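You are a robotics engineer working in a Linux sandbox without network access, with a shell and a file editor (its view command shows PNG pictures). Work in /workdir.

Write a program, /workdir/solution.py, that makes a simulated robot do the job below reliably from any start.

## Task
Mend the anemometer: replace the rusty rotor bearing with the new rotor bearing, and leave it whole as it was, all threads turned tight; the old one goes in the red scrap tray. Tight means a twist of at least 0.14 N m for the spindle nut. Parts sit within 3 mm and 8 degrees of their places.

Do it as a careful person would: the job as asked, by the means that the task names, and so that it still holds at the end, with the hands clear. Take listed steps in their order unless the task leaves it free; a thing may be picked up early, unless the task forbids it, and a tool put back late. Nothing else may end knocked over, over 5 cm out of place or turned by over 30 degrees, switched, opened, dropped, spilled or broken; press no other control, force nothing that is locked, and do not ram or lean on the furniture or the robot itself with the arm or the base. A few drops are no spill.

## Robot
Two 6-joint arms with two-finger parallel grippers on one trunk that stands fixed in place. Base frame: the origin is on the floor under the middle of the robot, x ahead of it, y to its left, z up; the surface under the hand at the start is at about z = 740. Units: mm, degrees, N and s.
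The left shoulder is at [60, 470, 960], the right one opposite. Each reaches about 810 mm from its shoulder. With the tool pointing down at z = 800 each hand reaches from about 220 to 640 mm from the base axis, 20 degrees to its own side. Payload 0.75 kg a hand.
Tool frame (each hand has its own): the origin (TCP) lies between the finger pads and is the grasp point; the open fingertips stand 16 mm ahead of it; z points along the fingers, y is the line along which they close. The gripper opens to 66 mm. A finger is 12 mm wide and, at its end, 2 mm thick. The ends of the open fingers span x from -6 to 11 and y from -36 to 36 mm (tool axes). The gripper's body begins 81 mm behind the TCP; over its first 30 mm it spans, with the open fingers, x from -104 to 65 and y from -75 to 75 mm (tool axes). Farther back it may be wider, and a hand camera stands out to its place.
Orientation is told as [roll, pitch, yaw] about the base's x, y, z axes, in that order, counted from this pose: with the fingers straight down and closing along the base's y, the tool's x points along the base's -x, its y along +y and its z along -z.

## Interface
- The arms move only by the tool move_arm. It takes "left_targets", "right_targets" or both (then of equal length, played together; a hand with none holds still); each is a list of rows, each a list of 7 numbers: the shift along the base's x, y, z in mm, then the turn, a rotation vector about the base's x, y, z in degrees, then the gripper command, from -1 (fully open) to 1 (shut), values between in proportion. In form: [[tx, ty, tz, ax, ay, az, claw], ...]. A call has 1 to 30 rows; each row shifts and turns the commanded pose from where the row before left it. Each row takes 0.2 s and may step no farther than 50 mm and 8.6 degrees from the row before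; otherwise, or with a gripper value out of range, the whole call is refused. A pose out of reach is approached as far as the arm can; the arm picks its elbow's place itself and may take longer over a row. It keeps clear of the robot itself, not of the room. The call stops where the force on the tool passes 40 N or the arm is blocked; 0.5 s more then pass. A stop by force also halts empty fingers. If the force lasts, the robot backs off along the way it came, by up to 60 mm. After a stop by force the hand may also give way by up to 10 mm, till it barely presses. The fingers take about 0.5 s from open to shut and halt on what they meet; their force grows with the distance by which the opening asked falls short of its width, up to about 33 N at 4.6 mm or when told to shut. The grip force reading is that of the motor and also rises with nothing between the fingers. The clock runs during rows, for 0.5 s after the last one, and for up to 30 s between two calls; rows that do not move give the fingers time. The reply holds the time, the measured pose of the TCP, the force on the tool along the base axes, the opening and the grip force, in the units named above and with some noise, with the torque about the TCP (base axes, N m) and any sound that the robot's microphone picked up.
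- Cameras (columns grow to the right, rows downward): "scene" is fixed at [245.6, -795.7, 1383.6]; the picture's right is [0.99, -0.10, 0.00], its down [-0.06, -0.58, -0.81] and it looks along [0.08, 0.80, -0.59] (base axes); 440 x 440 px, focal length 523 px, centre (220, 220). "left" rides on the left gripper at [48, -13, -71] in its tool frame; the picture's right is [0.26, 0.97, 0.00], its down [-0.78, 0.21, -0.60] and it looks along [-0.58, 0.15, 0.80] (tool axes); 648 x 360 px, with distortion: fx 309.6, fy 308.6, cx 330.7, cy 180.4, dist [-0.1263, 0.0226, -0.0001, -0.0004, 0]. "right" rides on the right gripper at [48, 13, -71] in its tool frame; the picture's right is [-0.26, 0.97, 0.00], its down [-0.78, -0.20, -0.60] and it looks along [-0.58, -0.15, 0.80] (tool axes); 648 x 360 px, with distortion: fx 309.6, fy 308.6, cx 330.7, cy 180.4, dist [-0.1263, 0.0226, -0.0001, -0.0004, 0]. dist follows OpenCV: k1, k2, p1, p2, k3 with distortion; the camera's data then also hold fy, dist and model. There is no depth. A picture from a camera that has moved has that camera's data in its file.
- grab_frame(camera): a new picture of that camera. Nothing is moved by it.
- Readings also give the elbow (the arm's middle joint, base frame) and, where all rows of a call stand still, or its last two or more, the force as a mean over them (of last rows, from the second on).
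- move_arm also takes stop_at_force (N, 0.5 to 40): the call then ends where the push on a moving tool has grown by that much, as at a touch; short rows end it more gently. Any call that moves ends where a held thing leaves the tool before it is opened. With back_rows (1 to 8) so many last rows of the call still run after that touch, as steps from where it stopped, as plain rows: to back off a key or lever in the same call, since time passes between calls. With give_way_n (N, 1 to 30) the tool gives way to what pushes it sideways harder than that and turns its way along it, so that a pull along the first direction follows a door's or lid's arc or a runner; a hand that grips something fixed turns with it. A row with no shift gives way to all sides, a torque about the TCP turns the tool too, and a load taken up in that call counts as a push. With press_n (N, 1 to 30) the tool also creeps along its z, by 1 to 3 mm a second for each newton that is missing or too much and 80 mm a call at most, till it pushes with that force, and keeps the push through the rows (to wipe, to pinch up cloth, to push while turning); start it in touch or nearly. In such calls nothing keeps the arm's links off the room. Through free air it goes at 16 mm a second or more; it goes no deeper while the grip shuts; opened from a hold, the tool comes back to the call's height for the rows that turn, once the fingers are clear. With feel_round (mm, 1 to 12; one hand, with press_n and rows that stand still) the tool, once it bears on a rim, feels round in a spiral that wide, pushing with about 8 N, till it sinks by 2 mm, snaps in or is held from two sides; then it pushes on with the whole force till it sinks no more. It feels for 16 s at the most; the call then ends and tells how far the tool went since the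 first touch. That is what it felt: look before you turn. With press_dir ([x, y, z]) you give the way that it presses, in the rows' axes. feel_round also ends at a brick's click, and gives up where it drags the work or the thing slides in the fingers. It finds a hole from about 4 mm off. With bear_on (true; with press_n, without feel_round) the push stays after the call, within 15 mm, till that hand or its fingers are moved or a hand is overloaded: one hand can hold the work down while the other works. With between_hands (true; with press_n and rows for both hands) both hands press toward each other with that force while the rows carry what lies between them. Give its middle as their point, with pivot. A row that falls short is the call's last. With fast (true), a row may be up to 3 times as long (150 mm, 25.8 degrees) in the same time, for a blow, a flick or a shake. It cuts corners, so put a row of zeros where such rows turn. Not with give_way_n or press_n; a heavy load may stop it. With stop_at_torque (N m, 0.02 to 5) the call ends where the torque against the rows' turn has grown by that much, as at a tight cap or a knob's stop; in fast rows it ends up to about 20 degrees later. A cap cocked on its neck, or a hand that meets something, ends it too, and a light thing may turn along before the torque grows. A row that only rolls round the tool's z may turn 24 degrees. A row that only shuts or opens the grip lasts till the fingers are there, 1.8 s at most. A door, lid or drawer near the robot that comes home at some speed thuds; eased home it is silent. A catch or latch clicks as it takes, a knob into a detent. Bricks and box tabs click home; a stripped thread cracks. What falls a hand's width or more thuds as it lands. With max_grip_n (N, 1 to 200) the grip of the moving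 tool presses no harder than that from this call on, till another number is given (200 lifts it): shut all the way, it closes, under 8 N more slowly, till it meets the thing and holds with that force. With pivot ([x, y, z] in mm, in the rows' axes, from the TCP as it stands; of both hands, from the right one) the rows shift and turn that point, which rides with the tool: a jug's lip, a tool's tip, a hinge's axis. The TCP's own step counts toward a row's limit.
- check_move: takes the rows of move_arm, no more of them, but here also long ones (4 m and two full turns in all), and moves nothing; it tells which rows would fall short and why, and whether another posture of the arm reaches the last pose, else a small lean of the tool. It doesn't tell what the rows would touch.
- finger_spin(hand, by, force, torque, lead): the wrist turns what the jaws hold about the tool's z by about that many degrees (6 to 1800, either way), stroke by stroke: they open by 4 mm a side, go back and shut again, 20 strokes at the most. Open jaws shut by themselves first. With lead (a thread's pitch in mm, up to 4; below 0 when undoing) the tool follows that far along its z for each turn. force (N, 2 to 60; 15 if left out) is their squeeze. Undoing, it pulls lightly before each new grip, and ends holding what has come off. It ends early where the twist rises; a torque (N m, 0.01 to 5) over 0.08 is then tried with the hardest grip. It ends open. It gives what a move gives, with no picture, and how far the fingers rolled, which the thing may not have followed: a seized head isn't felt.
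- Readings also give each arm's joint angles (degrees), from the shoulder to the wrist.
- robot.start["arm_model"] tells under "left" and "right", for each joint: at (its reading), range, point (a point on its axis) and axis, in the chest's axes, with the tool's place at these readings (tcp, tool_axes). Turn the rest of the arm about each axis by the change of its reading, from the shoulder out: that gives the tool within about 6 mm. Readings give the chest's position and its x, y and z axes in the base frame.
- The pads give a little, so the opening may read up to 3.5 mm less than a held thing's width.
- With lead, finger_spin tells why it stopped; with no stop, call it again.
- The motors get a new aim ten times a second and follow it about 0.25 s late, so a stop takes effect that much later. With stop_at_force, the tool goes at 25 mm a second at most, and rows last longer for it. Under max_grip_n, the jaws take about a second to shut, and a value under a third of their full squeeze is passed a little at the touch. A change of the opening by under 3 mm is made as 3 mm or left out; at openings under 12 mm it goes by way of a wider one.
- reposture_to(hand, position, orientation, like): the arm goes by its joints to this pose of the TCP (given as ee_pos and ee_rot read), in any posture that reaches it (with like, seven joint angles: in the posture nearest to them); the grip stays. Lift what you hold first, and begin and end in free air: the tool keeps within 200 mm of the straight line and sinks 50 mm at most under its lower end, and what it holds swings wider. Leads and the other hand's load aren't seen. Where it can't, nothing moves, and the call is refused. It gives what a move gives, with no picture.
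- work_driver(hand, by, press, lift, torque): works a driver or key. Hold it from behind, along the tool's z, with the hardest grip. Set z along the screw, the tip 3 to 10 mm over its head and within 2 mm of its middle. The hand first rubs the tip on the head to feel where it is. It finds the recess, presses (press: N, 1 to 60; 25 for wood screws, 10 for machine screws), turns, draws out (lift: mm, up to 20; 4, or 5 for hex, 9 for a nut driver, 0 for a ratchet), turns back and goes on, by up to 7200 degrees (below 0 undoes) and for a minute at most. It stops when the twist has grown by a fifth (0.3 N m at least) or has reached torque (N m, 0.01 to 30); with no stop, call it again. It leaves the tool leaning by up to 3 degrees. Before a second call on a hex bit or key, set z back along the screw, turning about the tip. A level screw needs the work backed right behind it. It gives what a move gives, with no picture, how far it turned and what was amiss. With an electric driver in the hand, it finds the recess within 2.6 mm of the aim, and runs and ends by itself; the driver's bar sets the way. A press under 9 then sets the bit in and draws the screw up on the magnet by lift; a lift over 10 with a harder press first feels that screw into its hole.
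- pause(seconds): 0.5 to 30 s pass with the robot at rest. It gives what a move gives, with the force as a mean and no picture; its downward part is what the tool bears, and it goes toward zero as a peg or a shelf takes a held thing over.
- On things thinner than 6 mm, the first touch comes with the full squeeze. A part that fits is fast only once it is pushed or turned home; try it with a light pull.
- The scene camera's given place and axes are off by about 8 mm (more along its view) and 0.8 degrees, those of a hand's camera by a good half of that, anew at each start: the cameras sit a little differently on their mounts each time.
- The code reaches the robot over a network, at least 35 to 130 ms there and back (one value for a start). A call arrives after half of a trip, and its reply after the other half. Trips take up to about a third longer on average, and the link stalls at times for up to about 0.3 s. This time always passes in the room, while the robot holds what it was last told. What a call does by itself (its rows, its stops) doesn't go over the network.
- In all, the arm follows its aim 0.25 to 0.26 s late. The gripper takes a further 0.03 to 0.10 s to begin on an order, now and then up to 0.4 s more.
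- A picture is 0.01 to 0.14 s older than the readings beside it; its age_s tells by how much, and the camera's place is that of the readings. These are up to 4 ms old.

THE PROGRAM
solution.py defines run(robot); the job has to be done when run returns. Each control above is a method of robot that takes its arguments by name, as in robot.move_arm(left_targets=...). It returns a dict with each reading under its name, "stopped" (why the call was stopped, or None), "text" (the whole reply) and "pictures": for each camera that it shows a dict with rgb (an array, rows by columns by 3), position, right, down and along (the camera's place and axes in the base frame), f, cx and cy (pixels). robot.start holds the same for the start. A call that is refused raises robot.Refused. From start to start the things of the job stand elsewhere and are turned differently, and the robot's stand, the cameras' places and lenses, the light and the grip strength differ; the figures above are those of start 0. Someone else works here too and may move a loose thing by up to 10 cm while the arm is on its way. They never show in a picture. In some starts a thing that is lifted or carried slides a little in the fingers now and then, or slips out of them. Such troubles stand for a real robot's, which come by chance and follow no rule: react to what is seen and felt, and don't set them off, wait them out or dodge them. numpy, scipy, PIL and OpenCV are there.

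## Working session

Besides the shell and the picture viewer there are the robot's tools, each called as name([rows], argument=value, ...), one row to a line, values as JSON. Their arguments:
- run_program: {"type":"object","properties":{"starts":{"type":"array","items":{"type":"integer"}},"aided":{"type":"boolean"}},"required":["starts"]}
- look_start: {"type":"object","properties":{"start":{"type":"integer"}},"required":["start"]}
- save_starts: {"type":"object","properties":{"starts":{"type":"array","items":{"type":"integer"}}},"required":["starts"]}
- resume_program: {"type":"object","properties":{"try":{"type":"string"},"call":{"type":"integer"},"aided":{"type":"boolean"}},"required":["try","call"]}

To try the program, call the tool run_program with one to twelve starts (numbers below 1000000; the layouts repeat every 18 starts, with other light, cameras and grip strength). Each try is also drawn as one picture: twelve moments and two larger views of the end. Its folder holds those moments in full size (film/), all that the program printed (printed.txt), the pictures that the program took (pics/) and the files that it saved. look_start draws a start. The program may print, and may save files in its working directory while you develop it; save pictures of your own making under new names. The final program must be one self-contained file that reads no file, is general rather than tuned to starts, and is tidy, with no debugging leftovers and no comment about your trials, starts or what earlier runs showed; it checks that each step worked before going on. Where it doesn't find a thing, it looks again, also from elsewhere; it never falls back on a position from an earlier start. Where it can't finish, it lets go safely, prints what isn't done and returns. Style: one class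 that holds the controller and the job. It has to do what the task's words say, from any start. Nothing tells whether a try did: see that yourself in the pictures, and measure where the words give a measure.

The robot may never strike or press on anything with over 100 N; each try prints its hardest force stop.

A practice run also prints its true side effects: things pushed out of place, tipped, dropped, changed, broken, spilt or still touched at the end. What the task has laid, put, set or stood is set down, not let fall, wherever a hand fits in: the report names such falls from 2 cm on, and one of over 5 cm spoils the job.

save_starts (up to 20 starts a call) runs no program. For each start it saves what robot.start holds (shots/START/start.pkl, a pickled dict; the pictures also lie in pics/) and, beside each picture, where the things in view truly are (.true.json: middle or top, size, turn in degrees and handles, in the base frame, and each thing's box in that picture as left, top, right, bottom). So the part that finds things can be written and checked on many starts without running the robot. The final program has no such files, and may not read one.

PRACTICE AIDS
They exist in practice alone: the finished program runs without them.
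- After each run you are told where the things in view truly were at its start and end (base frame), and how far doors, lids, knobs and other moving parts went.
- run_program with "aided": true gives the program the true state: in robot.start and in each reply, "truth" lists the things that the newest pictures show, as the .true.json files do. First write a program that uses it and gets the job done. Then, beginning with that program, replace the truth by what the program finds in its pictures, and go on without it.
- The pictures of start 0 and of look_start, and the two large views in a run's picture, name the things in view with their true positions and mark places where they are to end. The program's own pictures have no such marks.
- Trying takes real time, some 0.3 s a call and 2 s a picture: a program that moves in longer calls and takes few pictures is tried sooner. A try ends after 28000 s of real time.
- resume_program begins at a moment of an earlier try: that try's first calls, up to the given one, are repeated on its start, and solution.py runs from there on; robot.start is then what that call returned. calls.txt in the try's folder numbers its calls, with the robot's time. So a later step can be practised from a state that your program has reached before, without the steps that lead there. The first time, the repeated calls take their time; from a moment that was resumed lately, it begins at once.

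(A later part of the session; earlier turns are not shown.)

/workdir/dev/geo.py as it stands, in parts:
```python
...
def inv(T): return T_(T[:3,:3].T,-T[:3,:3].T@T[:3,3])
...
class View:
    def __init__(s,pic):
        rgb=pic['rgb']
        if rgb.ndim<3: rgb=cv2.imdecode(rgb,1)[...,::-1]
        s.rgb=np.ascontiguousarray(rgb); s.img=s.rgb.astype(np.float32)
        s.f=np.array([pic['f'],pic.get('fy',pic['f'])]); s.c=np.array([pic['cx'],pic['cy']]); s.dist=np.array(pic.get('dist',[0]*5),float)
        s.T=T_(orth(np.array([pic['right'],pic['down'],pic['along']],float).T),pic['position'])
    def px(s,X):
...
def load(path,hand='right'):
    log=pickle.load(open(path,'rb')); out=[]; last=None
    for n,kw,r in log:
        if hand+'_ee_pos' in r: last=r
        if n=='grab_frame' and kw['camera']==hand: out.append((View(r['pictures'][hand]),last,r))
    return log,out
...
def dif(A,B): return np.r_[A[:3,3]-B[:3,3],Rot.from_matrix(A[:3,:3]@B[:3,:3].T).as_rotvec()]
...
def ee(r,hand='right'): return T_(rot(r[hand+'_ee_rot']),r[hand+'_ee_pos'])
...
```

View /workdir/pics/m.png

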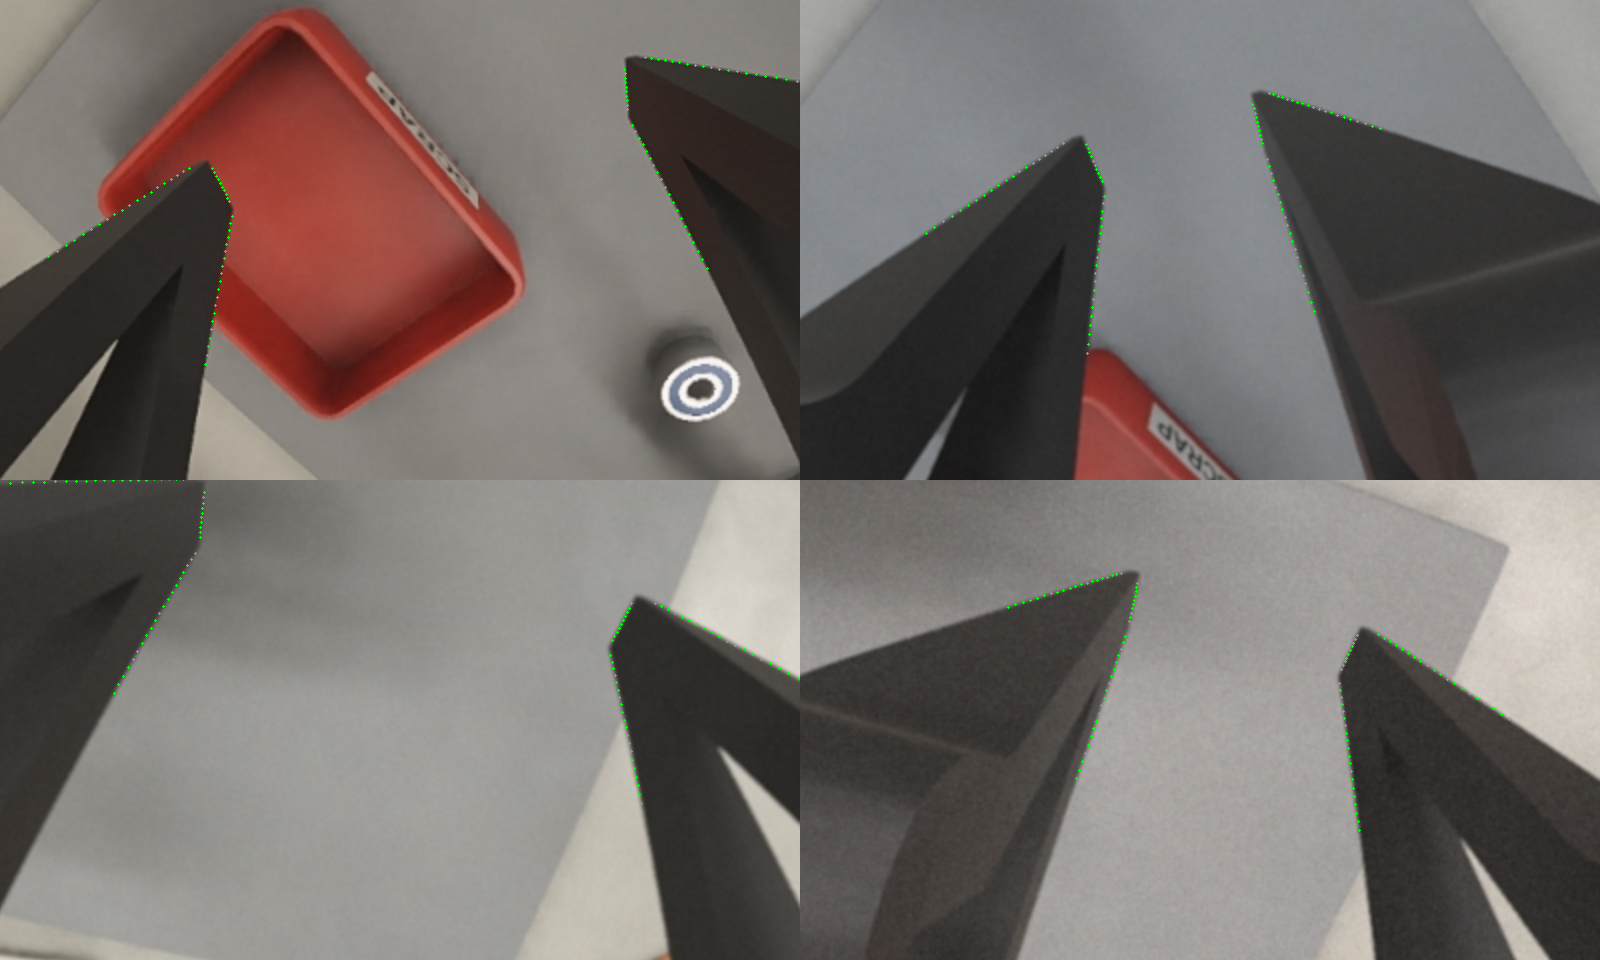

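```bash
cd /workdir/dev; cat > t9.py <<'E'
from geo import *
np.set_printoptions(precision=2,suppress=True,linewidth=170)
d,F=pickle.load(open('fit1.pkl','rb'))
for FF in(F[:45],F[45:]):
    e=np.array([dif(Tr,ee(r)@mount('right'))*U for T,r,A,fr,Tr in FF]); print(e.mean(0),e.std(0))
    M=np.mean([inv(ee(r))@Tr for T,r,A,fr,Tr in FF],0); print(M[:3].round(4).tolist())
E
python3 t9.py
cat > p1_geometry.py <<'E'
"""Mend the anemometer: change its rusty rotor bearing for the new one.

The working arm calibrates itself on the anemometer, whose shape is known. Every part is then
found by fitting its outline to the hand camera's pictures, on the board and in the fingers.
Lengths are in mm; poses are 4 x 4 matrices.
"""
from collections import namedtuple
from types import SimpleNamespace

import cv2
import numpy as np
from scipy.optimize import least_squares
from scipy.spatial.transform import Rotation

# ---------------------------------------------------------------------------------------------
# Poses
# ---------------------------------------------------------------------------------------------

UP = np.array([0.0, 0.0, 1.0])
FINGERS_DOWN = np.diag([-1.0, 1.0, -1.0])
DEG = np.pi / 180


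def frame(rotation=None, place=None):
    pose = np.eye(4)
    if rotation is not None:
        pose[:3, :3] = rotation
    if place is not None:
        pose[:3, 3] = place
    return pose


def inverse(pose):
    return frame(pose[:3, :3].T, -pose[:3, :3].T @ pose[:3, 3])


def apply(pose, points):
    return np.asarray(points, float) @ pose[:3, :3].T + pose[:3, 3]


def turn(vector):
    return Rotation.from_rotvec(vector).as_matrix()


def spin(degrees):
    return turn(UP * degrees * DEG)


def twist(step):
    """The pose made of a shift and a rotation vector."""
    return frame(turn(step[3:]), step[:3])


def offset(goal, pose):
    """Shift and rotation vector, in the common frame's axes, that lead from pose to goal."""
    return np.r_[goal[:3, 3] - pose[:3, 3], Rotation.from_matrix(goal[:3, :3] @ pose[:3, :3].T).as_rotvec()]


def shifted(pose, shift):
    return frame(pose[:3, :3], pose[:3, 3] + shift)


def squared_up(matrix):
    u, _, v = np.linalg.svd(np.asarray(matrix, float))
    return u @ v


def unit(vectors):
    vectors = np.asarray(vectors, float)
    return vectors / np.maximum(np.linalg.norm(vectors, axis=-1, keepdims=True), 1e-9)


def angle(a, b):
    return np.degrees(np.arccos(np.clip(unit(a) @ unit(b), -1, 1)))


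def bearing_of(vector):
    return np.degrees(np.arctan2(vector[1], vector[0]))


def wrap(degrees, period=360):
    return (degrees + period / 2) % period - period / 2


def tool_pose(place, yaw, lean=0.0):
    """Fingers down, the camera facing along yaw; lean swings the fingertips that way too."""
    return frame(spin(yaw) @ turn([0, -lean * DEG, 0]) @ FINGERS_DOWN, place)


def beliefs(shift, rotation):
    """Information matrix for these spreads of the place (mm) and the rotation (degrees)."""
    spread = np.r_[np.broadcast_to(shift, 3), np.broadcast_to(rotation, 3) * DEG]
    return np.diag(spread ** -2.0)


# ---------------------------------------------------------------------------------------------
# Arm kinematics
# ---------------------------------------------------------------------------------------------

JOINTS = [0, 1, 3, 4, 5, 6]


def arm_chain(start, hand):
    model = start["arm_model"][hand]
    chest = frame(squared_up(np.transpose(start["chest axes"])), start["chest position"])
    return SimpleNamespace(
        rest=np.radians(model["at"])[JOINTS],
        limits=np.radians(model["range"])[JOINTS],
        points=apply(chest, model["point"])[JOINTS],
        axes=unit(np.array(model["axis"])[JOINTS] @ chest[:3, :3].T),
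        tool=chest @ frame(squared_up(np.transpose(model["tool_axes"])), model["tcp"]),
    )


def forward(chain, joints):
    """The tool's pose and its Jacobian."""
    pose, points, axes = np.eye(4), [], []
    for point, axis, rotation in zip(chain.points, chain.axes, turn(chain.axes * (joints - chain.rest)[:, None])):
        points.append(apply(pose, point))
        axes.append(pose[:3, :3] @ axis)
        pose = pose @ frame(rotation, point - rotation @ point)
    pose = pose @ chain.tool
    return pose, np.vstack([np.cross(axes, pose[:3, 3] - np.array(points)).T, np.transpose(axes)])


def solve_joints(chain, goal, joints):
    """Joint angles near the given ones that reach the goal, or None."""
    for _ in range(25):
        pose, jacobian = forward(chain, joints)
        error = offset(goal, pose)
        if np.linalg.norm(error[:3]) < 0.01 and np.linalg.norm(error[3:]) < 1e-4:
            return joints
        step = np.linalg.lstsq(jacobian, error, rcond=None)[0]
        joints = joints + step * min(1, 0.5 / np.abs(step).max())
    return None


E
cat > p2_shapes.py <<'E'
# ---------------------------------------------------------------------------------------------
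# Shapes, each in its own frame: the origin is the middle of the underside
# ---------------------------------------------------------------------------------------------

Cone = namedtuple("Cone", "a b radius_a radius_b stuff rims")
Slab = namedtuple("Slab", "low high stuff")

# Brightness, how much it varies with the light, and warmth (red less blue).
STUFFS = {
    "board": (120, 25, 0), "plate": (100, 15, -40), "rail": (160, 20, 0), "white": (190, 20, 5),
    "black": (55, 15, 0), "hole": (40, 15, 0), "brass": (110, 60, 100), "rust": (70, 25, 60),
    "steel": (130, 70, 0), "seal": (110, 40, -70),
}


def ring(low, high, radius, stuff, top_radius=None, rims=(True, True)):
    return Cone(UP * low, UP * high, radius, top_radius or radius, stuff, rims)


def disc(height, radius, stuff):
    return ring(height - 0.02, height, radius, stuff, rims=(False, True))


def rotor_shape():
    solids = [ring(0, 20, 16.5, "black")]
    for k in range(3):
        root, joint, mouth, waist, tip = [
            spin(120 * k) @ [x, y, 10] for x, y in ((10, 0), (52, 0), (70.1, 8.9), (70.1, -6.7), (70.1, -13.7))
        ]
        solids += [Cone(root, joint, 2.8, 2.8, "black", (False, False)),
                   Cone(mouth, waist, 20.4, 13.1, "black", (True, True)),
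                   Cone(waist, tip, 13.1, 2.4, "black", (False, True))]
    return solids


def body_shape():
    solids = [Slab(np.array([-45, -45, 0]), np.array([45, 45, 8.9]), "plate")]
    for near, far in ((45.3, 51), (-51, -45.3)):
        solids += [Slab(np.array([near, -37.6, 0]), np.array([far, 37.6, 8.35]), "rail"),
                   Slab(np.array([-37.6, near, 0]), np.array([37.6, far, 8.35]), "rail")]
    return solids + [ring(8.9, 24.3, 14.7, "white"), ring(24.3, 50.3, 21.7, "white"),
                     ring(50.3, 62, 21.7, "white", 10, (False, True)), ring(62, 121, 3.5, "steel")]


SHAPES = {
    "body": body_shape(),
    "rusty bearing": [ring(0, 14, 13.2, "rust")],
    "new bearing": [ring(0, 14, 13.2, "steel"), disc(14.02, 11, "seal"), disc(14.04, 6.5, "steel"),
                    disc(14.06, 4.2, "hole")],
    "rotor": rotor_shape(),
    "cowl": [ring(0, 8.7, 18.9, "white"), ring(8.7, 14, 18.9, "white", 10, (False, True))],
    "nut": [ring(0, 9.3, 7.9, "brass"), ring(9.3, 20, 13.7, "brass"), disc(20.02, 4, "hole")],
}
SEATS = {"rusty bearing": 62, "new bearing": 62, "rotor": 76, "cowl": 96, "nut": 110}
SPINDLE_TOP = 121
BOARD_HEIGHT = 750
FINGERTIP = 16.4
FULL_OPENING = 66


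def moved(solids, pose):
    return [s._replace(a=apply(pose, s.a), b=apply(pose, s.b)) for s in solids]


def first_hit(solid, eye, rays):
    """Distance along each ray to the solid; infinite where it misses."""
    with np.errstate(all="ignore"):
        if isinstance(solid, Slab):
            a, b = (solid.low - eye) / rays, (solid.high - eye) / rays
            enter, leave = np.minimum(a, b).max(1), np.maximum(a, b).min(1)
            return np.where((enter < leave) & (enter > 0), enter, np.inf)
        length = np.linalg.norm(solid.b - solid.a)
        axis = (solid.b - solid.a) / length
        eye_along, ray_along = (eye - solid.a) @ axis, rays @ axis
        eye_across, ray_across = eye - solid.a - eye_along * axis, rays - ray_along[:, None] * axis
        slope = (solid.radius_b - solid.radius_a) / length
        radius = solid.radius_a + slope * eye_along
        a = (ray_across ** 2).sum(1) - (slope * ray_along) ** 2
        b = ray_across @ eye_across - radius * slope * ray_along
        root = np.sqrt(b * b - a * (eye_across @ eye_across - radius ** 2))
        best = np.full(len(rays), np.inf)
        for t in ((-b - root) / a, (-b + root) / a):
            along = eye_along + t * ray_along
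            best = np.where((along >= 0) & (along <= length) & (t > 0) & (t < best), t, best)
        for along, radius in ((0, solid.radius_a), (length, solid.radius_b)):
            t = (along - eye_along) / ray_along
            inside = ((eye_across + t[:, None] * ray_across) ** 2).sum(1) <= radius ** 2
            best = np.where(inside & (t > 0) & (t < best), t, best)
        return best


def segment(a, b, step):
    count = max(2, int(np.linalg.norm(b - a) / step + 0.37))
    return a + (b - a) * ((np.arange(count) + 0.5) / count)[:, None], np.tile(unit(b - a), (count, 1))


def cross_axes(axis):
    first = unit(np.cross(axis, [1, 0, 0] if abs(axis[0]) < 0.8 else [0, 1, 0]))
    return first, np.cross(axis, first)


def contours(solid, eye, step):
    """Points and directions along the solid's rims and, as seen from the eye, its flanks."""
    if isinstance(solid, Slab):
        (x0, y0, _), (x1, y1, z) = solid.low, solid.high
        corners = np.array([[x0, y0, z], [x1, y0, z], [x1, y1, z], [x0, y1, z]], float)
        return [segment(corners[k - 1], corners[k], step) for k in range(4)]
    length = np.linalg.norm(solid.b - solid.a)
    axis = (solid.b - solid.a) / length
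    u, v = cross_axes(axis)
    lines = []
    for middle, radius, shown in zip((solid.a, solid.b), (solid.radius_a, solid.radius_b), solid.rims):
        if shown:
            t = np.linspace(0, 2 * np.pi, max(12, int(6.3 * radius / step + 0.37)), endpoint=False)[:, None]
            lines.append((middle + radius * (np.cos(t) * u + np.sin(t) * v), np.cos(t) * v - np.sin(t) * u))
    sight = eye - solid.a
    radius = solid.radius_a + (solid.radius_b - solid.radius_a) / length * (sight @ axis)
    cosine = radius / max(np.hypot(sight @ u, sight @ v), 1e-6)
    if length > 1 and abs(cosine) < 1:
        for side in (-1, 1):
            t = np.arctan2(sight @ v, sight @ u) + side * np.arccos(cosine)
            out = np.cos(t) * u + np.sin(t) * v
            lines.append(segment(solid.a + solid.radius_a * out, solid.b + solid.radius_b * out, step))
    return lines


def visible_edges(solids, eye, step):
    """Edge points that the eye sees, with the change of brightness and warmth across each."""
    lines = [line for solid in solids for line in contours(solid, eye, step)]
    points, tangents = (np.vstack(column) for column in zip(*lines))
    distance = np.linalg.norm(points - eye, axis=1)
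    rays = (points - eye) / distance[:, None]
    across = np.cross(rays, tangents)
    slant, across = np.linalg.norm(across, axis=1), unit(across)
    looks = np.array([STUFFS[solid.stuff] for solid in solids] + [STUFFS["board"]], float)
    both = np.vstack([rays + 5e-4 * across, rays - 5e-4 * across])
    hits = np.array([first_hit(solid, eye, both) for solid in solids])
    depths = hits.min(0).reshape(2, -1)
    ahead, behind = looks[np.where(np.isfinite(depths), hits.argmin(0).reshape(2, -1), -1)]
    change = ahead - behind
    sure = np.abs(change[:, 0]) >= ahead[:, 1] + behind[:, 1]
    contrast = np.stack([np.sign(change[:, 0]) * sure, np.sign(change[:, 2]) * (np.abs(change[:, 2]) > 20)], 1)
    seen = (depths.max(0) > distance - 0.6) & (depths.min(0) > distance - 3) & (slant > 0.2) & change.any(1)
    return SimpleNamespace(points=points[seen], tangents=tangents[seen], across=across[seen],
                           contrast=contrast[seen], index=np.flatnonzero(seen))


def finger_lines(opening, side, length):
    """Ends of a finger's outer edge, its tip and its inner edge, in the tool frame."""
    near, far = (np.array([x, side * opening / 2, FINGERTIP]) for x in (8.0, -1.8))
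    outer = near + [0, side * 2.05, 0]
    return [(outer + length * np.array([0.203, side * 0.432, -1]), outer), (near, far),
            (far, far + length * np.array([-0.352, side * 0.097, -1]))]


def finger_edges(opening):
    points, tangents, across = [], [], []
    for side in (-1, 1):
        inside = np.array([3, side * (opening / 2 + 3), 0])
        for a, b in finger_lines(opening, side, 26):
            along, direction = segment(a + unit(b - a), b - unit(b - a), 1.0)
            points.append(along)
            tangents.append(direction)
            across.append(unit(along - inside))
    points, tangents, across = np.vstack(points), np.vstack(tangents), np.vstack(across)
    return SimpleNamespace(points=points, tangents=tangents, across=across,
                           contrast=np.tile([1.0, 0.0], (len(points), 1)), index=np.arange(len(points)))


E
cat > p3_vision.py <<'E'
# ---------------------------------------------------------------------------------------------
# Pictures
# ---------------------------------------------------------------------------------------------


def make_view(picture):
    """A picture as brightness and warmth, balanced so that its grey parts are a middle grey."""
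    rgb = np.asarray(picture["rgb"], np.float32)
    bright = rgb.mean(2)
    grey = (np.ptp(rgb, axis=2) < 0.25 * bright) & (bright > np.percentile(bright, 45))
    rgb = rgb * (125 / np.median(rgb[grey] if grey.any() else rgb.reshape(-1, 3) + 1, axis=0))
    axes = np.transpose([picture["right"], picture["down"], picture["along"]])
    return SimpleNamespace(
        rgb=rgb, tones=np.dstack([rgb.mean(2), rgb[..., 0] - rgb[..., 2]]),
        focal=np.array([picture["f"], picture.get("fy", picture["f"])]),
        centre=np.array([picture["cx"], picture["cy"]]),
        distortion=np.array(picture.get("dist", np.zeros(5)), float),
        pose=frame(squared_up(axes), picture["position"]), hidden=np.zeros(bright.shape, np.uint8),
    )


def project(view, points):
    """Pixels of points in the camera's frame."""
    flat = points[..., :2] / np.maximum(points[..., 2:], 1.0)
    x, y = flat[..., :1], flat[..., 1:]
    r2 = np.minimum(x * x + y * y, 2.5)
    k1, k2, p1, p2, k3 = view.distortion
    skew = np.concatenate([2 * p1 * x * y + p2 * (r2 + 2 * x * x), p1 * (r2 + 2 * y * y) + 2 * p2 * x * y], -1)
    return (flat * (1 + r2 * (k1 + r2 * (k2 + r2 * k3))) + skew) * view.focal + view.centre


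def pixels_of(view, points):
    """Pixels of points in the base frame."""
    return project(view, apply(inverse(view.pose), points))


def rays_of(view, pixels):
    """Directions in the base frame in which these pixels look."""
    pixels = np.asarray(pixels, float)
    rays = np.concatenate([(pixels - view.centre) / view.focal, np.ones_like(pixels[..., :1])], -1)
    for _ in range(12):
        rays[..., :2] += (pixels - project(view, rays)) / view.focal
    return unit(rays @ view.pose[:3, :3].T)


def at_height(view, pixels, height):
    rays, eye = rays_of(view, pixels), view.pose[:3, 3]
    return eye + rays * (height - eye[2]) / np.minimum(rays[..., 2:], -1e-3)


def sample(image, pixels):
    grid = np.float32(pixels).reshape(len(pixels), -1, 2)
    values = cv2.remap(image, grid, None, cv2.INTER_LINEAR, borderMode=cv2.BORDER_REPLICATE)
    return values.reshape(pixels.shape[:-1] + image.shape[2:])


def in_sight(view, pixels):
    rows, columns = view.hidden.shape
    u, v = np.moveaxis(np.clip(pixels, -1, 10000).astype(int), -1, 0)
    inside = (u > 3) & (u < columns - 4) & (v > 3) & (v < rows - 4)
    return inside & (view.hidden[np.clip(v, 0, rows - 1), np.clip(u, 0, columns - 1)] == 0)


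def hide(view, points, margin=3):
    """Leave out of all fits what lies behind the hull of these points of the base frame."""
    hull = cv2.convexHull(np.int32(np.clip(pixels_of(view, points), -3000, 3000)))
    cv2.fillConvexPoly(view.hidden, hull, 1)
    cv2.polylines(view.hidden, [hull], True, 1, 2 * margin)


def without(view, solids):
    """The same view with these solids of the base frame left out."""
    view = SimpleNamespace(**{**vars(view), "hidden": view.hidden.copy()})
    for solid in solids:
        lines = contours(solid._replace(rims=(True, True)), view.pose[:3, 3], 4)
        hide(view, np.vstack([points for points, _ in lines]))
    return view


def lay_out(view, edges, pose):
    """Where the edges of a thing at this pose fall in the picture, and their normals there."""
    pixels = pixels_of(view, apply(pose, edges.points))
    along = unit(pixels_of(view, apply(pose, edges.points + 0.1 * edges.tangents)) - pixels)
    normals = np.stack([-along[:, 1], along[:, 0]], 1)
    ahead = pixels_of(view, apply(pose, edges.points + 0.1 * edges.across)) - pixels
    return pixels, along, normals * np.sign((ahead * normals).sum(1))[:, None]


def edge_strength(slopes, contrast):
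    """How well slopes of brightness and warmth match the contrast that is expected."""
    bright, warm = contrast[..., 0], contrast[..., 1]
    unsigned = np.where(warm == 0, 1.0, 0.4) * np.abs(slopes[..., 0])
    return np.where(bright == 0, unsigned, bright * slopes[..., 0]) + warm * slopes[..., 1]


def nearest_edges(view, pixels, along, normals, contrast, reach):
    """How far along each normal the picture's edge lies, and whether there is one."""
    steps = np.arange(-reach - 1, reach + 1.01, 0.5)
    line = pixels[:, None] + steps[None, :, None] * normals[:, None]
    tones = np.mean([sample(view.tones, line + k * along[:, None]) for k in (-1, 0, 1)], axis=0)
    strength = edge_strength(tones[:, 2:] - tones[:, :-2], contrast[:, None])
    before, here, after, steps = strength[:, :-2], strength[:, 1:-1], strength[:, 2:], steps[2:-2]
    peak = (here >= before) & (here > after) & (here > 5)
    merit = np.where(peak, np.sqrt(np.abs(here)) * np.exp(-0.5 * (steps / reach) ** 2), 0)
    best = (np.arange(len(pixels)), merit.argmax(1))
    bend = np.minimum(before[best] - 2 * here[best] + after[best], -1e-6)
    return steps[best[1]] + 0.25 * np.clip((before[best] - after[best]) / bend, -1, 1), peak[best]


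def edges_for(view, shape, pose, step):
    """A shape is a list of solids, or edges that are the same from everywhere."""
    if isinstance(shape, list):
        return visible_edges(shape, apply(inverse(pose), view.pose[:3, 3]), step)
    return shape


def fit(view, shape, pose, prior, reaches=(6, 4, 3, 2, 2), expected=None):
    """Move the shape from this pose till its edges lie on the picture's.

    The prior is the information about the expected pose, in the thing's own axes. The result
    holds the pose, the share of edge points that met an edge, the share that was in sight, and
    the information that the picture gave.
    """
    expected = pose if expected is None else expected
    result = SimpleNamespace(pose=pose, match=0.0, shown=0.0, information=np.zeros((6, 6)))
    for reach in reaches:
        edges = edges_for(view, shape, pose, 1.5 if isinstance(shape, list) and len(shape) > 6 else 0.8)
        pixels, along, normals = lay_out(view, edges, pose)
        shown = in_sight(view, pixels)
        if shown.sum() < 15:
            return result
        pixels, along, normals, points = pixels[shown], along[shown], normals[shown], edges.points[shown]
        distance, found = nearest_edges(view, pixels, along, normals, edges.contrast[shown], reach)
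        nudges = np.diag([1e-2] * 3 + [1e-4] * 3)
        jacobian = np.transpose([
            ((pixels_of(view, apply(pose @ twist(nudge), points)) - pixels) * normals).sum(1) / nudge.max()
            for nudge in nudges])
        pull, step = prior @ offset(inverse(pose) @ expected, np.eye(4)), np.zeros(6)
        for _ in range(6):
            residual = distance - jacobian @ step
            weight = found / (1 + (4 * residual / reach) ** 2) / reach
            information = jacobian.T @ (jacobian * weight[:, None])
            step = np.linalg.solve(information + prior, jacobian.T @ (weight * distance) + pull)
        pose = pose @ twist(step)
    close = found & (np.abs(distance - jacobian @ step) < 0.8)
    return SimpleNamespace(pose=pose, match=close.mean(), shown=shown.mean(), information=information)


def likely_poses(view, shape, poses, radius, step, count=3):
    """Slide the shape level from each of the poses; gives the places that match the edges best."""
    eye = view.pose[:3, 3]
    blur = max(1.0, 0.45 * step * view.focal[0] / np.linalg.norm(poses[0][:3, 3] - eye))
    smooth = cv2.GaussianBlur(view.tones, (0, 0), blur)
    slopes = np.dstack([cv2.Sobel(smooth, -1, 1, 0), cv2.Sobel(smooth, -1, 0, 1)]) * (blur / 8)
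    tiles = int(np.ceil(radius / 40))
    half = radius / tiles
    middles = (np.arange(tiles) * 2 + 1) * half - radius
    line = np.arange(-half, half + step / 2, step)
    slides = np.stack(np.meshgrid(line, line, [0.0]), -1).reshape(-1, 3)
    found = []
    for pose in (shifted(pose, [x, y, 0]) for pose in poses for x in middles for y in middles):
        edges = edges_for(view, shape, pose, 5.0 if isinstance(shape, list) and len(shape) > 6 else 2.5)
        _, _, normals = lay_out(view, edges, pose)
        pixels = pixels_of(view, apply(pose, edges.points) + slides[:, None])
        shown = in_sight(view, pixels)
        if shown.any():
            slope = sample(slopes, pixels)
            strength = edge_strength(slope[..., :2] * normals[:, :1] + slope[..., 2:] * normals[:, 1:], edges.contrast)
            merit = (np.clip(strength, -10, 10) * shown).sum(1) / np.maximum(shown.sum(1), 0.6 * len(normals))
            found.append((merit.max(), shifted(pose, slides[merit.argmax()])))
    return [pose for _, pose in sorted(found, key=lambda entry: -entry[0])[:count]]


E
cat > p4_job.py <<'E'
# ---------------------------------------------------------------------------------------------
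# The controller and the job
# ---------------------------------------------------------------------------------------------


class Mender:
    """Drives one arm through the repair while the other waits aside."""

    def __init__(self, robot):
        self.robot = robot
        self.reply = robot.start
        self.claws = {"left": -1.0, "right": -1.0}
        self.body = None
        self.stack = ["rusty bearing", "rotor", "cowl", "nut"]
        self.rotor_yaw = 0.0
        self.use("right")

    # -- readings -----------------------------------------------------------------------------

    def use(self, hand):
        """Work with this hand from now on; it is not calibrated yet."""
        start = self.robot.start
        self.hand = hand
        self.side = 1 if hand == "left" else -1
        self.chain = arm_chain(start, hand)
        self.shoulder = self.chain.points[1]
        self.errors = np.zeros(6)
        self.heading = np.zeros(6)
        self.given_mount = inverse(self.read_pose(start)) @ make_view(start["pictures"][hand]).pose
        self.mount = self.given_mount

    def read(self, name):
        return self.reply[f"{self.hand}_{name}"]

    def read_pose(self, reply):
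        rotation = Rotation.from_euler("xyz", reply[self.hand + "_ee_rot"], degrees=True).as_matrix()
        return frame(rotation @ FINGERS_DOWN, reply[self.hand + "_ee_pos"])

    def joints(self):
        """The motors' angles, made finer by the reading of the tool's pose."""
        coarse = np.radians(self.read("joint angles"))[JOINTS]
        pose, jacobian = forward(self.chain, coarse)
        weights = np.r_[[10.0] * 3, [25 / DEG] * 3]
        rows = np.vstack([jacobian * weights[:, None], np.eye(6) * 5 / DEG])
        miss = np.r_[offset(self.read_pose(self.reply), pose) * weights, np.zeros(6)]
        return coarse + np.linalg.lstsq(rows, miss, rcond=None)[0]

    def tool(self):
        """Where the tool truly is."""
        return forward(self.chain, self.joints() + self.errors)[0]

    # -- motion -------------------------------------------------------------------------------

    def call(self, name, **arguments):
        before = self.joints()
        self.reply = getattr(self.robot, name)(**arguments)
        change = self.joints() - before
        self.heading = np.where(np.abs(change) > 0.15 * DEG, np.sign(change), self.heading)
        return self.reply

    def play(self, steps, **options):
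        """Send shifts and rotation vectors as rows; False if the robot stopped them."""
        rows = [[*map(float, step[:3]), *map(float, np.degrees(step[3:])), self.claws[self.hand]] for step in steps]
        for first in range(0, len(rows), 30):
            if self.call("move_arm", **{self.hand + "_targets": rows[first:first + 30]}, **options)["stopped"]:
                return False
        return True

    def set_opening(self, opening, **options):
        self.claws[self.hand] = float(np.clip(1 - 2 * opening / FULL_OPENING, -1, 1))
        self.play([np.zeros(6)] * 2, **options)

    def joints_for(self, goal, near=None):
        """The motors' angles at which the tool truly stands at the goal; None if out of reach."""
        if near is None:
            direction = bearing_of(goal[:3, 3] - self.shoulder)
            roll = wrap(direction - bearing_of(-goal[:3, 0]))
            near = np.radians([-self.side * direction, 25, 70, 0, 85, -self.side * roll])
        joints = solve_joints(self.chain, goal, near)
        if joints is None:
            return None
        joints = joints - self.errors
        low, high = self.chain.limits.T
        margin = np.radians([5, 3, 12, 5, 3, 5])
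        return joints if (joints > low + margin).all() and (joints < high - 3 * DEG).all() else None

    def steps_to(self, joints, goal, pace):
        """Rows that take the tool straight to the goal, and the joints there."""
        start = forward(self.chain, joints + self.errors)[0]
        way = offset(goal, start)
        count = int(max(1, np.ceil(np.linalg.norm(way[:3]) / pace), np.ceil(np.linalg.norm(way[3:]) / (7 * DEG))))
        steps = []
        for share in np.arange(1, count + 1) / count:
            pose = frame(turn(way[3:] * share) @ start[:3, :3], start[:3, 3] + way[:3] * share)
            solved = solve_joints(self.chain, pose, joints + self.errors)
            if solved is None:
                raise RuntimeError("a place is out of the arm's reach")
            aim = solved - self.errors
            steps.append(offset(forward(self.chain, aim)[0], forward(self.chain, joints)[0]))
            joints = aim
        return steps, joints

    def go(self, *goals, pace=25, rest=0, **options):
        """Move through the goals in straight lines."""
        joints, steps = self.joints(), []
        for goal in goals:
            more, joints = self.steps_to(joints, goal, pace)
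            steps += more
        return self.play(steps + [np.zeros(6)] * rest, **options)

    def settle(self, goal, point=np.zeros(3), across=0.4, height=1.5, tilt=0.6, tries=10):
        """Bring a point of the tool to its place in the goal against the joints' friction.

        The big joints stick and have play, so they move only for what the wrist cannot do.
        """
        play = np.radians([0.3, 0.7, 0.8, 0.1, 0.05, 0.0])
        for _ in range(tries):
            joints = self.joints()
            pose, jacobian = forward(self.chain, joints + self.errors)
            miss = np.r_[apply(goal, point) - apply(pose, point), offset(goal, pose)[3:]]
            if np.hypot(*miss[:2]) < across and abs(miss[2]) < height and np.hypot(*miss[3:5]) < tilt * DEG \
                    and abs(miss[5]) < 2 * DEG:
                return True
            jacobian[:3] += np.cross(jacobian[3:].T, pose[:3, :3] @ point).T
            weights = 1 / np.array([across, across, height, tilt * DEG, tilt * DEG, 2 * DEG])
            options = []
            for big in ([], [0], [2], [0, 2], [1, 2], [0, 1, 2]):
                used, change = big + [3, 4, 5], np.zeros(6)
                change[used] = np.linalg.lstsq(jacobian[:, used] * weights[:, None], miss * weights, rcond=None)[0]
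                left = np.linalg.norm((miss - jacobian @ change) * weights)
                options.append((max(left, 0.7) + 0.1 * len(big), len(options), change))
            change = min(options)[2]
            backwards = (change * self.heading < 0) & (np.abs(change) > 0.02 * DEG)
            self.heading = np.where(backwards, -self.heading, self.heading)
            aim = joints + change + backwards * np.sign(change) * play
            step = offset(forward(self.chain, aim)[0], forward(self.chain, joints)[0])
            count = int(np.ceil(max(np.linalg.norm(step[:3]) / 8, np.linalg.norm(step[3:]) / (5 * DEG), 1)))
            self.play([step / count] * count + [np.zeros(6)])
        return False

    # -- looking ------------------------------------------------------------------------------

    def look(self):
        """A picture from the working hand, with the camera's true pose and the fingers hidden."""
        self.call("pause", seconds=0.5)
        view = make_view(self.robot.grab_frame(camera=self.hand)["pictures"][self.hand])
        view.joints, view.opening = self.joints(), self.read("gripper_width")
        return self.placed(view)

    def placed(self, view):
        view.tool = forward(self.chain, view.joints + self.errors)[0]
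        view.pose = view.tool @ self.mount
        view.hidden[:] = 0
        for side in (-1, 1):
            hide(view, apply(view.tool, np.vstack(finger_lines(view.opening, side, 70))), 5)
        return view

    def assembly(self):
        """The body with the parts that are on it, in the body's frame."""
        solids = list(SHAPES["body"])
        for name in self.stack:
            solids += moved(SHAPES[name], frame(spin(self.rotor_yaw), UP * SEATS[name]))
        return solids

    def fit_fingers(self, view):
        """The tool's pose in the camera's frame, from the outline of the fingers."""
        view = SimpleNamespace(**{**vars(view), "hidden": np.zeros_like(view.hidden)})
        edges, prior = finger_edges(view.opening), beliefs(6, 0.6)
        guesses = likely_poses(view, edges, [shifted(view.tool, UP * z) for z in range(-12, 13, 3)], 12, 1.0, 2)
        best = max((fit(view, edges, pose, prior, expected=view.tool) for pose in guesses), key=lambda f: f.match)
        best.pose = inverse(view.pose) @ best.pose
        return best

    def adjust(self, sightings, fingers):
        """Find the joints' errors, the camera's mount and the body's pose that explain the sightings."""
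        body, mount = self.body, self.given_mount

        def weighed(seen, pose):
            scale = np.linalg.cholesky(seen.information + beliefs(50, 30)).T
            return scale @ offset(inverse(seen.pose) @ pose, np.eye(4))

        def misses(x):
            camera, thing = mount @ twist(x[6:12]), body @ twist(x[12:])
            rows = [weighed(seen, inverse(forward(self.chain, seen.joints + x[:6])[0] @ camera) @ thing)
                    for seen in sightings]
            rows += [weighed(seen, inverse(camera)) for seen in fingers]
            lean = thing[:2, 2] / (0.1 * DEG)
            return np.r_[np.concatenate(rows) / 2, x[:12] / spread[:12], lean]

        spread = np.r_[0.01 * DEG, [2 * DEG] * 5, [5] * 3, [0.6 * DEG] * 3, [20] * 3, [3 * DEG] * 3]
        start = np.r_[self.errors, offset(inverse(mount) @ self.mount, np.eye(4)), np.zeros(6)]
        x = least_squares(misses, start, x_scale=spread, loss="soft_l1", f_scale=2, max_nfev=30).x
        self.errors, self.mount, self.body = x[:6], mount @ twist(x[6:12]), body @ twist(x[12:])
        return misses(x)

    def viewpoint(self, target, yaw, height, back):
        """A reachable pose from which the camera faces the target along yaw, or None."""
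        place = target + spin(yaw) @ [-back, 0, 0] + UP * height
        for nearer in range(0, 81, 10):
            pose = tool_pose(place + nearer * unit((self.shoulder - place) * [1, 1, 0]), yaw)
            if self.joints_for(pose) is not None:
                return pose
        return None

    def calibrate(self):
        """Look at the anemometer from several sides and learn the arm's errors from it."""
        outward = bearing_of(self.body[:3, 3] - self.shoulder)
        sightings, fingers = [], []
        for swing, height, back in ((0, 230, 90), (-45, 210, 60), (-70, 180, 10), (-15, 175, 15), (0, 190, 150),
                                    (45, 200, 70), (70, 180, 15), (20, 175, 40)):
            self.go(self.viewpoint(self.body[:3, 3], outward + swing, height, back))
            view = self.look()
            seen = self.fit_fingers(view)
            if seen.match > 0.75:
                fingers.append(seen)
            if not sightings:
                self.mount = inverse(seen.pose)
                view = self.placed(view)
            guesses = likely_poses(view, self.assembly(), [self.body], 36 if len(sightings) < 3 else 10, 3)
            found = fit(view, self.assembly(), guesses[0], beliefs(15, 5), (10, 8, 6, 4, 3, 2, 2))
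            print("cal", swing, round(seen.match, 2), round(found.match, 2), round(found.shown, 2), (offset(found.pose, self.body) * [1, 1, 1, 57, 57, 57]).round(1))
            if found.match > 0.7:
                sightings.append(SimpleNamespace(pose=inverse(view.pose) @ found.pose, joints=view.joints,
                                                 information=found.information))
                r = self.adjust(sightings, fingers)
        print("res", r.std(), np.degrees(self.errors).round(2), (offset(inverse(self.given_mount) @ self.mount, np.eye(4)) * [1, 1, 1, 57, 57, 57]).round(2), self.body[:3, 3].round(1))


E
cat > rec.py <<'E'
import pickle
np.set_printoptions(precision=2,suppress=True,linewidth=170)
U=np.array([1,1,1,57.3,57.3,57.3])
class Rec:
    def __init__(s,robot):
        s._r=robot; s.start=robot.start; s.Refused=robot.Refused; s.log=[('start',{},s._strip(robot.start))]
    def _strip(s,r):
        o={k:v for k,v in r.items() if k!='pictures'}
        o['pictures']={c:{k:(cv2.imencode('.png',v[...,::-1])[1] if k=='rgb' else v) for k,v in p.items()} for c,p in r.get('pictures',{}).items()}
        return o
    def __getattr__(s,n):
        def f(**kw):
            r=getattr(s._r,n)(**kw); s.log.append((n,kw,s._strip(r))); return r
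        return f
    def save(s): pickle.dump(s.log,open('log.pkl','wb'))
def truth(r,name):
    for t in r.get('truth',[]):
        if t['name']==name: return t
def run(robot):
    robot=Rec(robot)
    try: job(robot)
    finally: robot.save()
E
cat > e1.py <<'E'
def begin(robot):
    m=Mender(robot); b=truth(robot.start,'anemometer body')
    m.body=frame(spin(b['yaw']),[b['centre'][0],b['centre'][1],750])
    hand='right' if b['centre'][1]<0 else 'left'
    m.use('left' if hand=='right' else 'right'); m.go(tool_pose([280,380*m.side,1080],0))
    m.use(hand); m.calibrate(); return m
def job(robot):
    m=begin(robot); yaw=bearing_of(m.body[:3,3]-m.shoulder)
    orig=m.play
    rng=np.random.default_rng(0)
    for i in range(8):
        g=tool_pose(m.body[:3,3]+[*rng.uniform(-60,0,2)*[1,-m.side],175],yaw)
        m.go(shifted(g,UP*25)); m.go(g,pace=10); print('miss',offset(g,m.tool())*U)
        for k in range(10):
            if m.settle(g,UP*20,tries=1): break
            print('    ',k,offset(g@frame(None,UP*20),m.tool()@frame(None,UP*20))*U)
E
cat > mk.sh <<'E'
#!/bin/bash
cd /workdir/dev; cat p1_geometry.py p2_shapes.py p3_vision.py p4_job.py > core.py
if [ -n "$1" ]; then cat core.py rec.py "$@" > ../solution.py; else cp core.py ../solution.py; fi
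python3 -m py_compile ../solution.py
E
chmod +x mk.sh; ./mk.sh e1.py
python3 - <<'E'
import pickle,sys,numpy as np
sys.path.insert(0,'/workdir/dev')
from core import *
from types import SimpleNamespace as NS
st=pickle.load(open('/workdir/shots/0/start.pkl','rb'))
m=Mender(NS(start=st))
for h in('left','right'):
    m.use(h); print(np.degrees(m.joints()).round(1), np.degrees(m.joints_for(m.tool())).round(1), np.degrees(m.joints_for(tool_pose([400,0,900],40*-m.side))).round(1))
E
```

```text
[ 0.5  -1.    0.14 -0.02  0.06  0.09] [0.22 0.2  0.18 0.04 0.07 0.06]
[[-0.2538, -0.7766, -0.5766, 48.1505], [0.9673, -0.2033, -0.152, 12.1174], [0.0008, -0.5963, 0.8028, -71.1333]]
[-0.55 -0.63  0.13  0.04  0.06  0.01] [0.22 0.21 0.19 0.06 0.05 0.04]
[[-0.2551, -0.776, -0.5768, 48.5724], [0.9669, -0.2048, -0.1521, 12.8487], [-0.0001, -0.5966, 0.8026, -71.0955]]
[ 57.2  43.6  33.1  -0.  104.4  56.8] [ 57.2  43.6  33.1  -0.  104.4  56.8] [54.1 55.5 31.   0.  93.6 14. ]
[ 48.9  -4.3  81.3   0.  103.7  48.8] [ 48.9  -4.3  81.3   0.  103.7  48.8] [54.1 55.4 31.1  0.  93.5 14.1]
```

run_program(starts=[3,14], aided=true)

```text
start 3: the program ran to its end; ended at 103 s after 93 calls; force stops 0; side effects: none; picture: runs/006_start3/film.png
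truly, at the start (base frame, mm): new rotor bearing middle [341.0, -169.0, 757.0], turned 69.0 degrees; cup rotor middle [447.0, -79.0, 836.0], turned -90.0 degrees; rain cowl middle [450.0, -60.0, 853.0], turned -90.0 degrees; spindle nut middle [450.0, -60.0, 870.0], turned -90.0 degrees; rusty rotor bearing middle [450.0, -60.0, 819.0], turned -90.0 degrees; red scrap tray inside top [472.0, -237.0, 754.0], turned -94.0 degrees; scrap tray middle [472.0, -237.0, 764.0], turned -94.0 degrees; anemometer body middle [450.0, -60.0, 811.0], turned -90.0 degrees; anemometer kit board middle [420.0, -60.0, 749.0], turned -90.0 degrees; anemometer leaflet middle [698.0, -155.0, 873.0], turned -90.0 degrees
truly, at the end (base frame, mm): new rotor bearing middle [341.0, -169.0, 757.0], turned 69.0 degrees; cup rotor middle [447.0, -79.0, 836.0], turned -90.0 degrees; rain cowl middle [450.0, -60.0, 853.0], turned -90.0 degrees; spindle nut middle [450.0, -60.0, 870.0], turned -90.0 degrees; rusty rotor bearing middle [450.0, -60.0, 819.0], turned -90.0 degrees; red scrap tray inside top [472.0, -237.0, 754.0], turned -94.0 degrees; anemometer body middle [450.0, -60.0, 811.0], turned -90.0 degrees; anemometer kit board middle [420.0, -60.0, 749.0], turned -90.0 degrees; scrap tray middle [472.0, -237.0, 764.0], turned -94.0 degrees; anemometer leaflet middle [698.0, -155.0, 873.0], turned -90.0 degrees
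   0.88 -0.09  0.51 -0.05]
miss [  1.29   0.38 -10.96  -0.44   0.66  -0.08]
     0 [ 1.35  0.28  4.    0.31 -0.13 -0.01]
     1 [-1.09 -1.33 -0.53  0.26  0.22 -0.09]
     2 [-0.18 -0.22  0.99  0.53 -0.06 -0.08]
miss [-0.53 -1.68 -4.75 -0.55  0.41 -0.09]
     0 [ 1.61 -0.21  5.39  0.22 -0.38 -0.1 ]
     1 [-0.59 -1.5  -1.44 -0.06  0.19 -0.08]
     2 [ 0.31  1.25  3.35  0.64 -0.09 -0.08]
     3 [-0.83 -0.54 -4.17  0.17  0.25 -0.06]
     4 [-0.01  0.47 -0.15  0.44 -0.03 -0.07]
     5 [ 0.28  0.26  0.04  0.44 -0.03 -0.07]
miss [ 0.81  0.12  1.33  0.2  -0.37 -0.  ]
     0 [-0.31 -0.76 -0.99 -0.22  0.06 -0.01]
     1 [-0.73 -1.58 -4.61 -0.57  0.42 -0.02]
     2 [ 1.15  2.68  2.46  0.29  0.11 -0.04]
     3 [-1.32 -0.61 -7.75 -0.35  0.62 -0.  ]
     4 [ 1.06 -0.    2.1  -0.29  0.13 -0.04]
     5 [-0.92 -0.88 -1.44 -0.49  0.62 -0.04]
     6 [ 0.16  0.21 -0.91 -0.01  0.13 -0.02]
miss [-2.6  -2.03 -6.5  -0.31  0.43  0.07]
     0 [ 1.46 -0.09  3.47  0.17 -0.49  0.14]
     1 [-1.39 -1.78 -3.17  0.1   0.   -0.03]
     2 [ 1.46  1.65  8.17  0.8  -0.71 -0.07]
     3 [-0.52  0.13  3.22  0.17  0.08 -0.08]
     4 [-0.57 -0.77 -0.58 -0.11  0.22 -0.07]
     5 [ 0.9   0.45 -1.68  0.05 -0.08 -0.06]
     6 [-0.29 -0.29 -2.09 -0.1   0.22  0.03]
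     7 [-1.39 -0.99 -0.81 -0.37  0.49  0.01]
     8 [ 0.14  0.04 -1.29 -0.04  0.15  0.03]
miss [ 1.3  -0.66 -6.1  -0.45  0.33 -0.14]
     0 [-1.87 -1.59 -1.91 -0.38  0.54 -0.25]
     1 [ 0.85  1.22  2.21  0.24 -0.1  -0.05]
     2 [-0.17  0.08 -1.48  0.03 -0.02 -0.03]
miss [-1.68 -0.05 -6.58 -0.38  0.41  0.09]
     0 [ 1.39 -1.44  2.92 -0.32  0.33 -0.06]
     1 [ 0.46 -0.4   2.23 -0.32  0.19 -0.05]
     2 [-0.86 -0.85 -0.89 -0.45  0.47 -0.05]
     3 [-1.18 -0.18 -1.01 -0.25  0.54  0.35]
     4 [ 0.05  1.06 -0.9   0.1   0.18  0.07]
     5 [ 1.92  0.43 -0.14  0.03 -0.31  0.08]
     6 [ 0.4  -0.34  2.14 -0.17  0.04 -0.35]
     7 [-1.13 -0.78 -0.5  -0.24  0.39 -0.04]
     8 [-1.13 -0.77 -0.59 -0.24  0.39 -0.04]
     9 [ 0.98  1.21 -1.97  0.25 -0.24 -0.01]
miss [ -1.73  -2.28 -10.8   -0.34   0.5    0.12]
     0 [-0.51  0.8   2.91 -0.    0.28 -0.05]
     1 [-1.47 -0.49 -1.9  -0.27  0.41 -0.03]
     2 [ 1.25 -0.26 -1.04 -0.2  -0.23 -0.12]
     3 [ 0.62  0.14  1.15 -0.21 -0.08 -0.14]
     4 [-1.38 -0.65 -1.96 -0.48  0.21  0.07]
     5 [-0.21  1.12  0.03  0.01 -0.01 -0.03]
     6 [ 0.11  1.35  0.03  0.08 -0.08 -0.03]
     7 [ 1.22 -1.2   0.1  -0.64 -0.35  0.27]
     8 [ 0.77 -0.75  0.68 -0.5  -0.21  0.16]
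     9 [-1.01  1.41  0.7   0.02  0.26 -0.14]

start 14: the program ran to its end; ended at 85 s after 77 calls; force stops 0; side effects: none; picture: runs/006_start14/film.png
truly, at the start (base frame, mm): new rotor bearing middle [526.0, 165.0, 757.0], turned -68.0 degrees; cup rotor middle [442.0, 260.0, 836.0], turned -45.0 degrees; rain cowl middle [431.0, 276.0, 853.0], turned -45.0 degrees; spindle nut middle [431.0, 276.0, 870.0], turned -45.0 degrees; rusty rotor bearing middle [431.0, 276.0, 819.0], turned -45.0 degrees; red scrap tray inside top [458.0, 42.0, 754.0], turned -131.0 degrees; scrap tray middle [458.0, 42.0, 764.0], turned -131.0 degrees; anemometer kit board middle [410.0, 255.0, 749.0], turned -45.0 degrees; anemometer body middle [431.0, 276.0, 811.0], turned -45.0 degrees
truly, at the end (base frame, mm): new rotor bearing middle [526.0, 165.0, 757.0], turned -68.0 degrees; cup rotor middle [442.0, 260.0, 836.0], turned -45.0 degrees; rain cowl middle [431.0, 276.0, 853.0], turned -45.0 degrees; spindle nut middle [431.0, 276.0, 870.0], turned -45.0 degrees; rusty rotor bearing middle [431.0, 276.0, 819.0], turned -45.0 degrees; red scrap tray inside top [458.0, 42.0, 754.0], turned -131.0 degrees; anemometer body middle [431.0, 276.0, 811.0], turned -45.0 degrees; anemometer kit board middle [410.0, 255.0, 749.0], turned -45.0 degrees; anemometer leaflet middle [666.0, 473.0, 873.0], turned -63.0 degrees; scrap tray middle [458.0, 42.0, 764.0], turned -131.0 degrees; wire brush middle [658.0, -445.0, 870.0], turned -135.0 degrees
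  9.6  3.1  3.  -2.3 -1.6]
cal -45 0.87 0.97 0.93 [ 0.9  0.8 -0.2  0.  -0.1 -0.1]
cal -70 0.82 0.96 0.73 [-0.6 -0.5 -0.6 -0.   0.2 -0. ]
cal -15 1.0 0.94 0.8 [-0.4 -0.3 -0.5  0.1 -0.1 -0. ]
cal 0 0.96 0.97 0.97 [-1.9  0.9 -0.1  0.  -0.1 -0.1]
cal 45 0.97 0.98 0.94 [-0.8  0.1  0.7  0.4 -0.1  0. ]
cal 70 0.93 0.95 0.83 [ 0.7  0.4 -0.2  0.4 -0.2 -0. ]
cal 20 0.96 0.96 0.92 [ 0.2 -0.3  0.3  0.1 -0.3 -0. ]
res 0.9934780004792253 [-0.   -0.01  0.45  3.62  0.39 -0.18] [-3.76 -2.47  7.82 -0.15 -0.27 -0.44] [423.9 265.5 748.6]
miss [ -3.31  -0.03 -13.06   0.83   1.23   0.27]
     0 [ 1.63 -0.03  5.71 -0.59 -0.3   0.4 ]
     1 [-1.55 -0.6   2.76 -0.02 -0.15 -0.09]
     2 [ 0.55 -0.87  0.72  0.3   0.01  0.01]
     3 [ 1.81  0.68  0.62  0.28 -0.01 -0.09]
     4 [-2.3   1.21 -3.04  0.1   0.67 -0.08]
     5 [ 0.83 -0.42  1.03 -0.1   0.33  0.1 ]
     6 [-0.11 -0.06 -0.57 -0.05  0.42  0.2 ]
miss [ 1.98 -0.01 -7.31  0.39  0.63  0.23]
     0 [ 0.67 -0.38  0.63  0.02  0.04  0.29]
     1 [-1.35  0.64  0.54  0.06  0.12  0.09]
     2 [-1.56  0.35  0.44  0.06  0.12 -0.  ]
     3 [-0.45 -0.52  0.44 -0.19 -0.13 -0.49]
     4 [ 0.02 -0.29  0.42 -0.18 -0.33 -0.07]
miss [-3.07  2.1  -4.44  0.21  0.42 -0.24]
     0 [ 0.59 -0.16  1.39 -0.02 -0.13 -0.18]
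     1 [-0.98  0.95 -0.57  0.    0.09 -0.16]
     2 [ 0.04 -0.21 -0.87 -0.26 -0.2   0.17]
miss [ 2.06 -1.83 -2.7  -0.14 -0.13 -0.01]
     0 [-0.76 -0.31 -1.    0.19  0.27 -0.05]
     1 [-0.9   1.25 -0.14  0.46  0.33 -0.16]
     2 [ 0.24  0.45  0.73  0.35 -0.05  0.05]
     3 [ 0.12 -0.14  0.96  0.18  0.05  0.05]
miss [-2.54  1.78 -9.3   0.21  0.68 -0.27]
     0 [-0.54  0.44 -1.44  0.32  0.76  0.03]
     1 [ 0.02 -0.38 -1.33 -0.1   0.41  0.06]
miss [-2.31  1.74 -6.59  0.26  0.42 -0.21]
     0 [1.39 0.46 0.09 0.19 0.37 0.11]
     1 [-1.27 -0.05 -2.2  -0.09  0.87  0.21]
     2 [-0.73 -0.46 -0.55 -0.37 -0.03 -0.24]
     3 [-1.19  0.18 -0.88 -0.32 -0.15  0.17]
     4 [ 2.83  0.08  3.02 -0.23 -0.77  0.06]
     5 [-2.23  0.76 -0.45 -0.22  0.24 -0.05]
     6 [ 1.2  -0.27  1.79 -0.34 -0.36  0.15]
     7 [ 1.12 -0.89  0.61 -0.48 -0.42 -0.22]
     8 [-0.56 -0.17 -0.16 -0.32  0.06 -0.15]
     9 [-0.8  -0.06 -0.36 -0.28  0.14 -0.15]
miss [ -3.24   1.58 -12.1    0.66   1.49   0.18]
     0 [ 0.81 -0.15  5.72 -0.09 -0.5   0.23]
     1 [-0.66  0.49  2.55 -0.08 -0.31 -0.14]
     2 [ 0.03  0.17 -0.83  0.08 -0.04 -0.14]
miss [ -2.08   2.54 -12.35   0.44   1.57  -0.24]
     0 [-0.74 -0.75  0.29  0.03  0.11 -0.17]
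     1 [-0.11  0.35  0.53  0.29 -0.04 -0.17]
```

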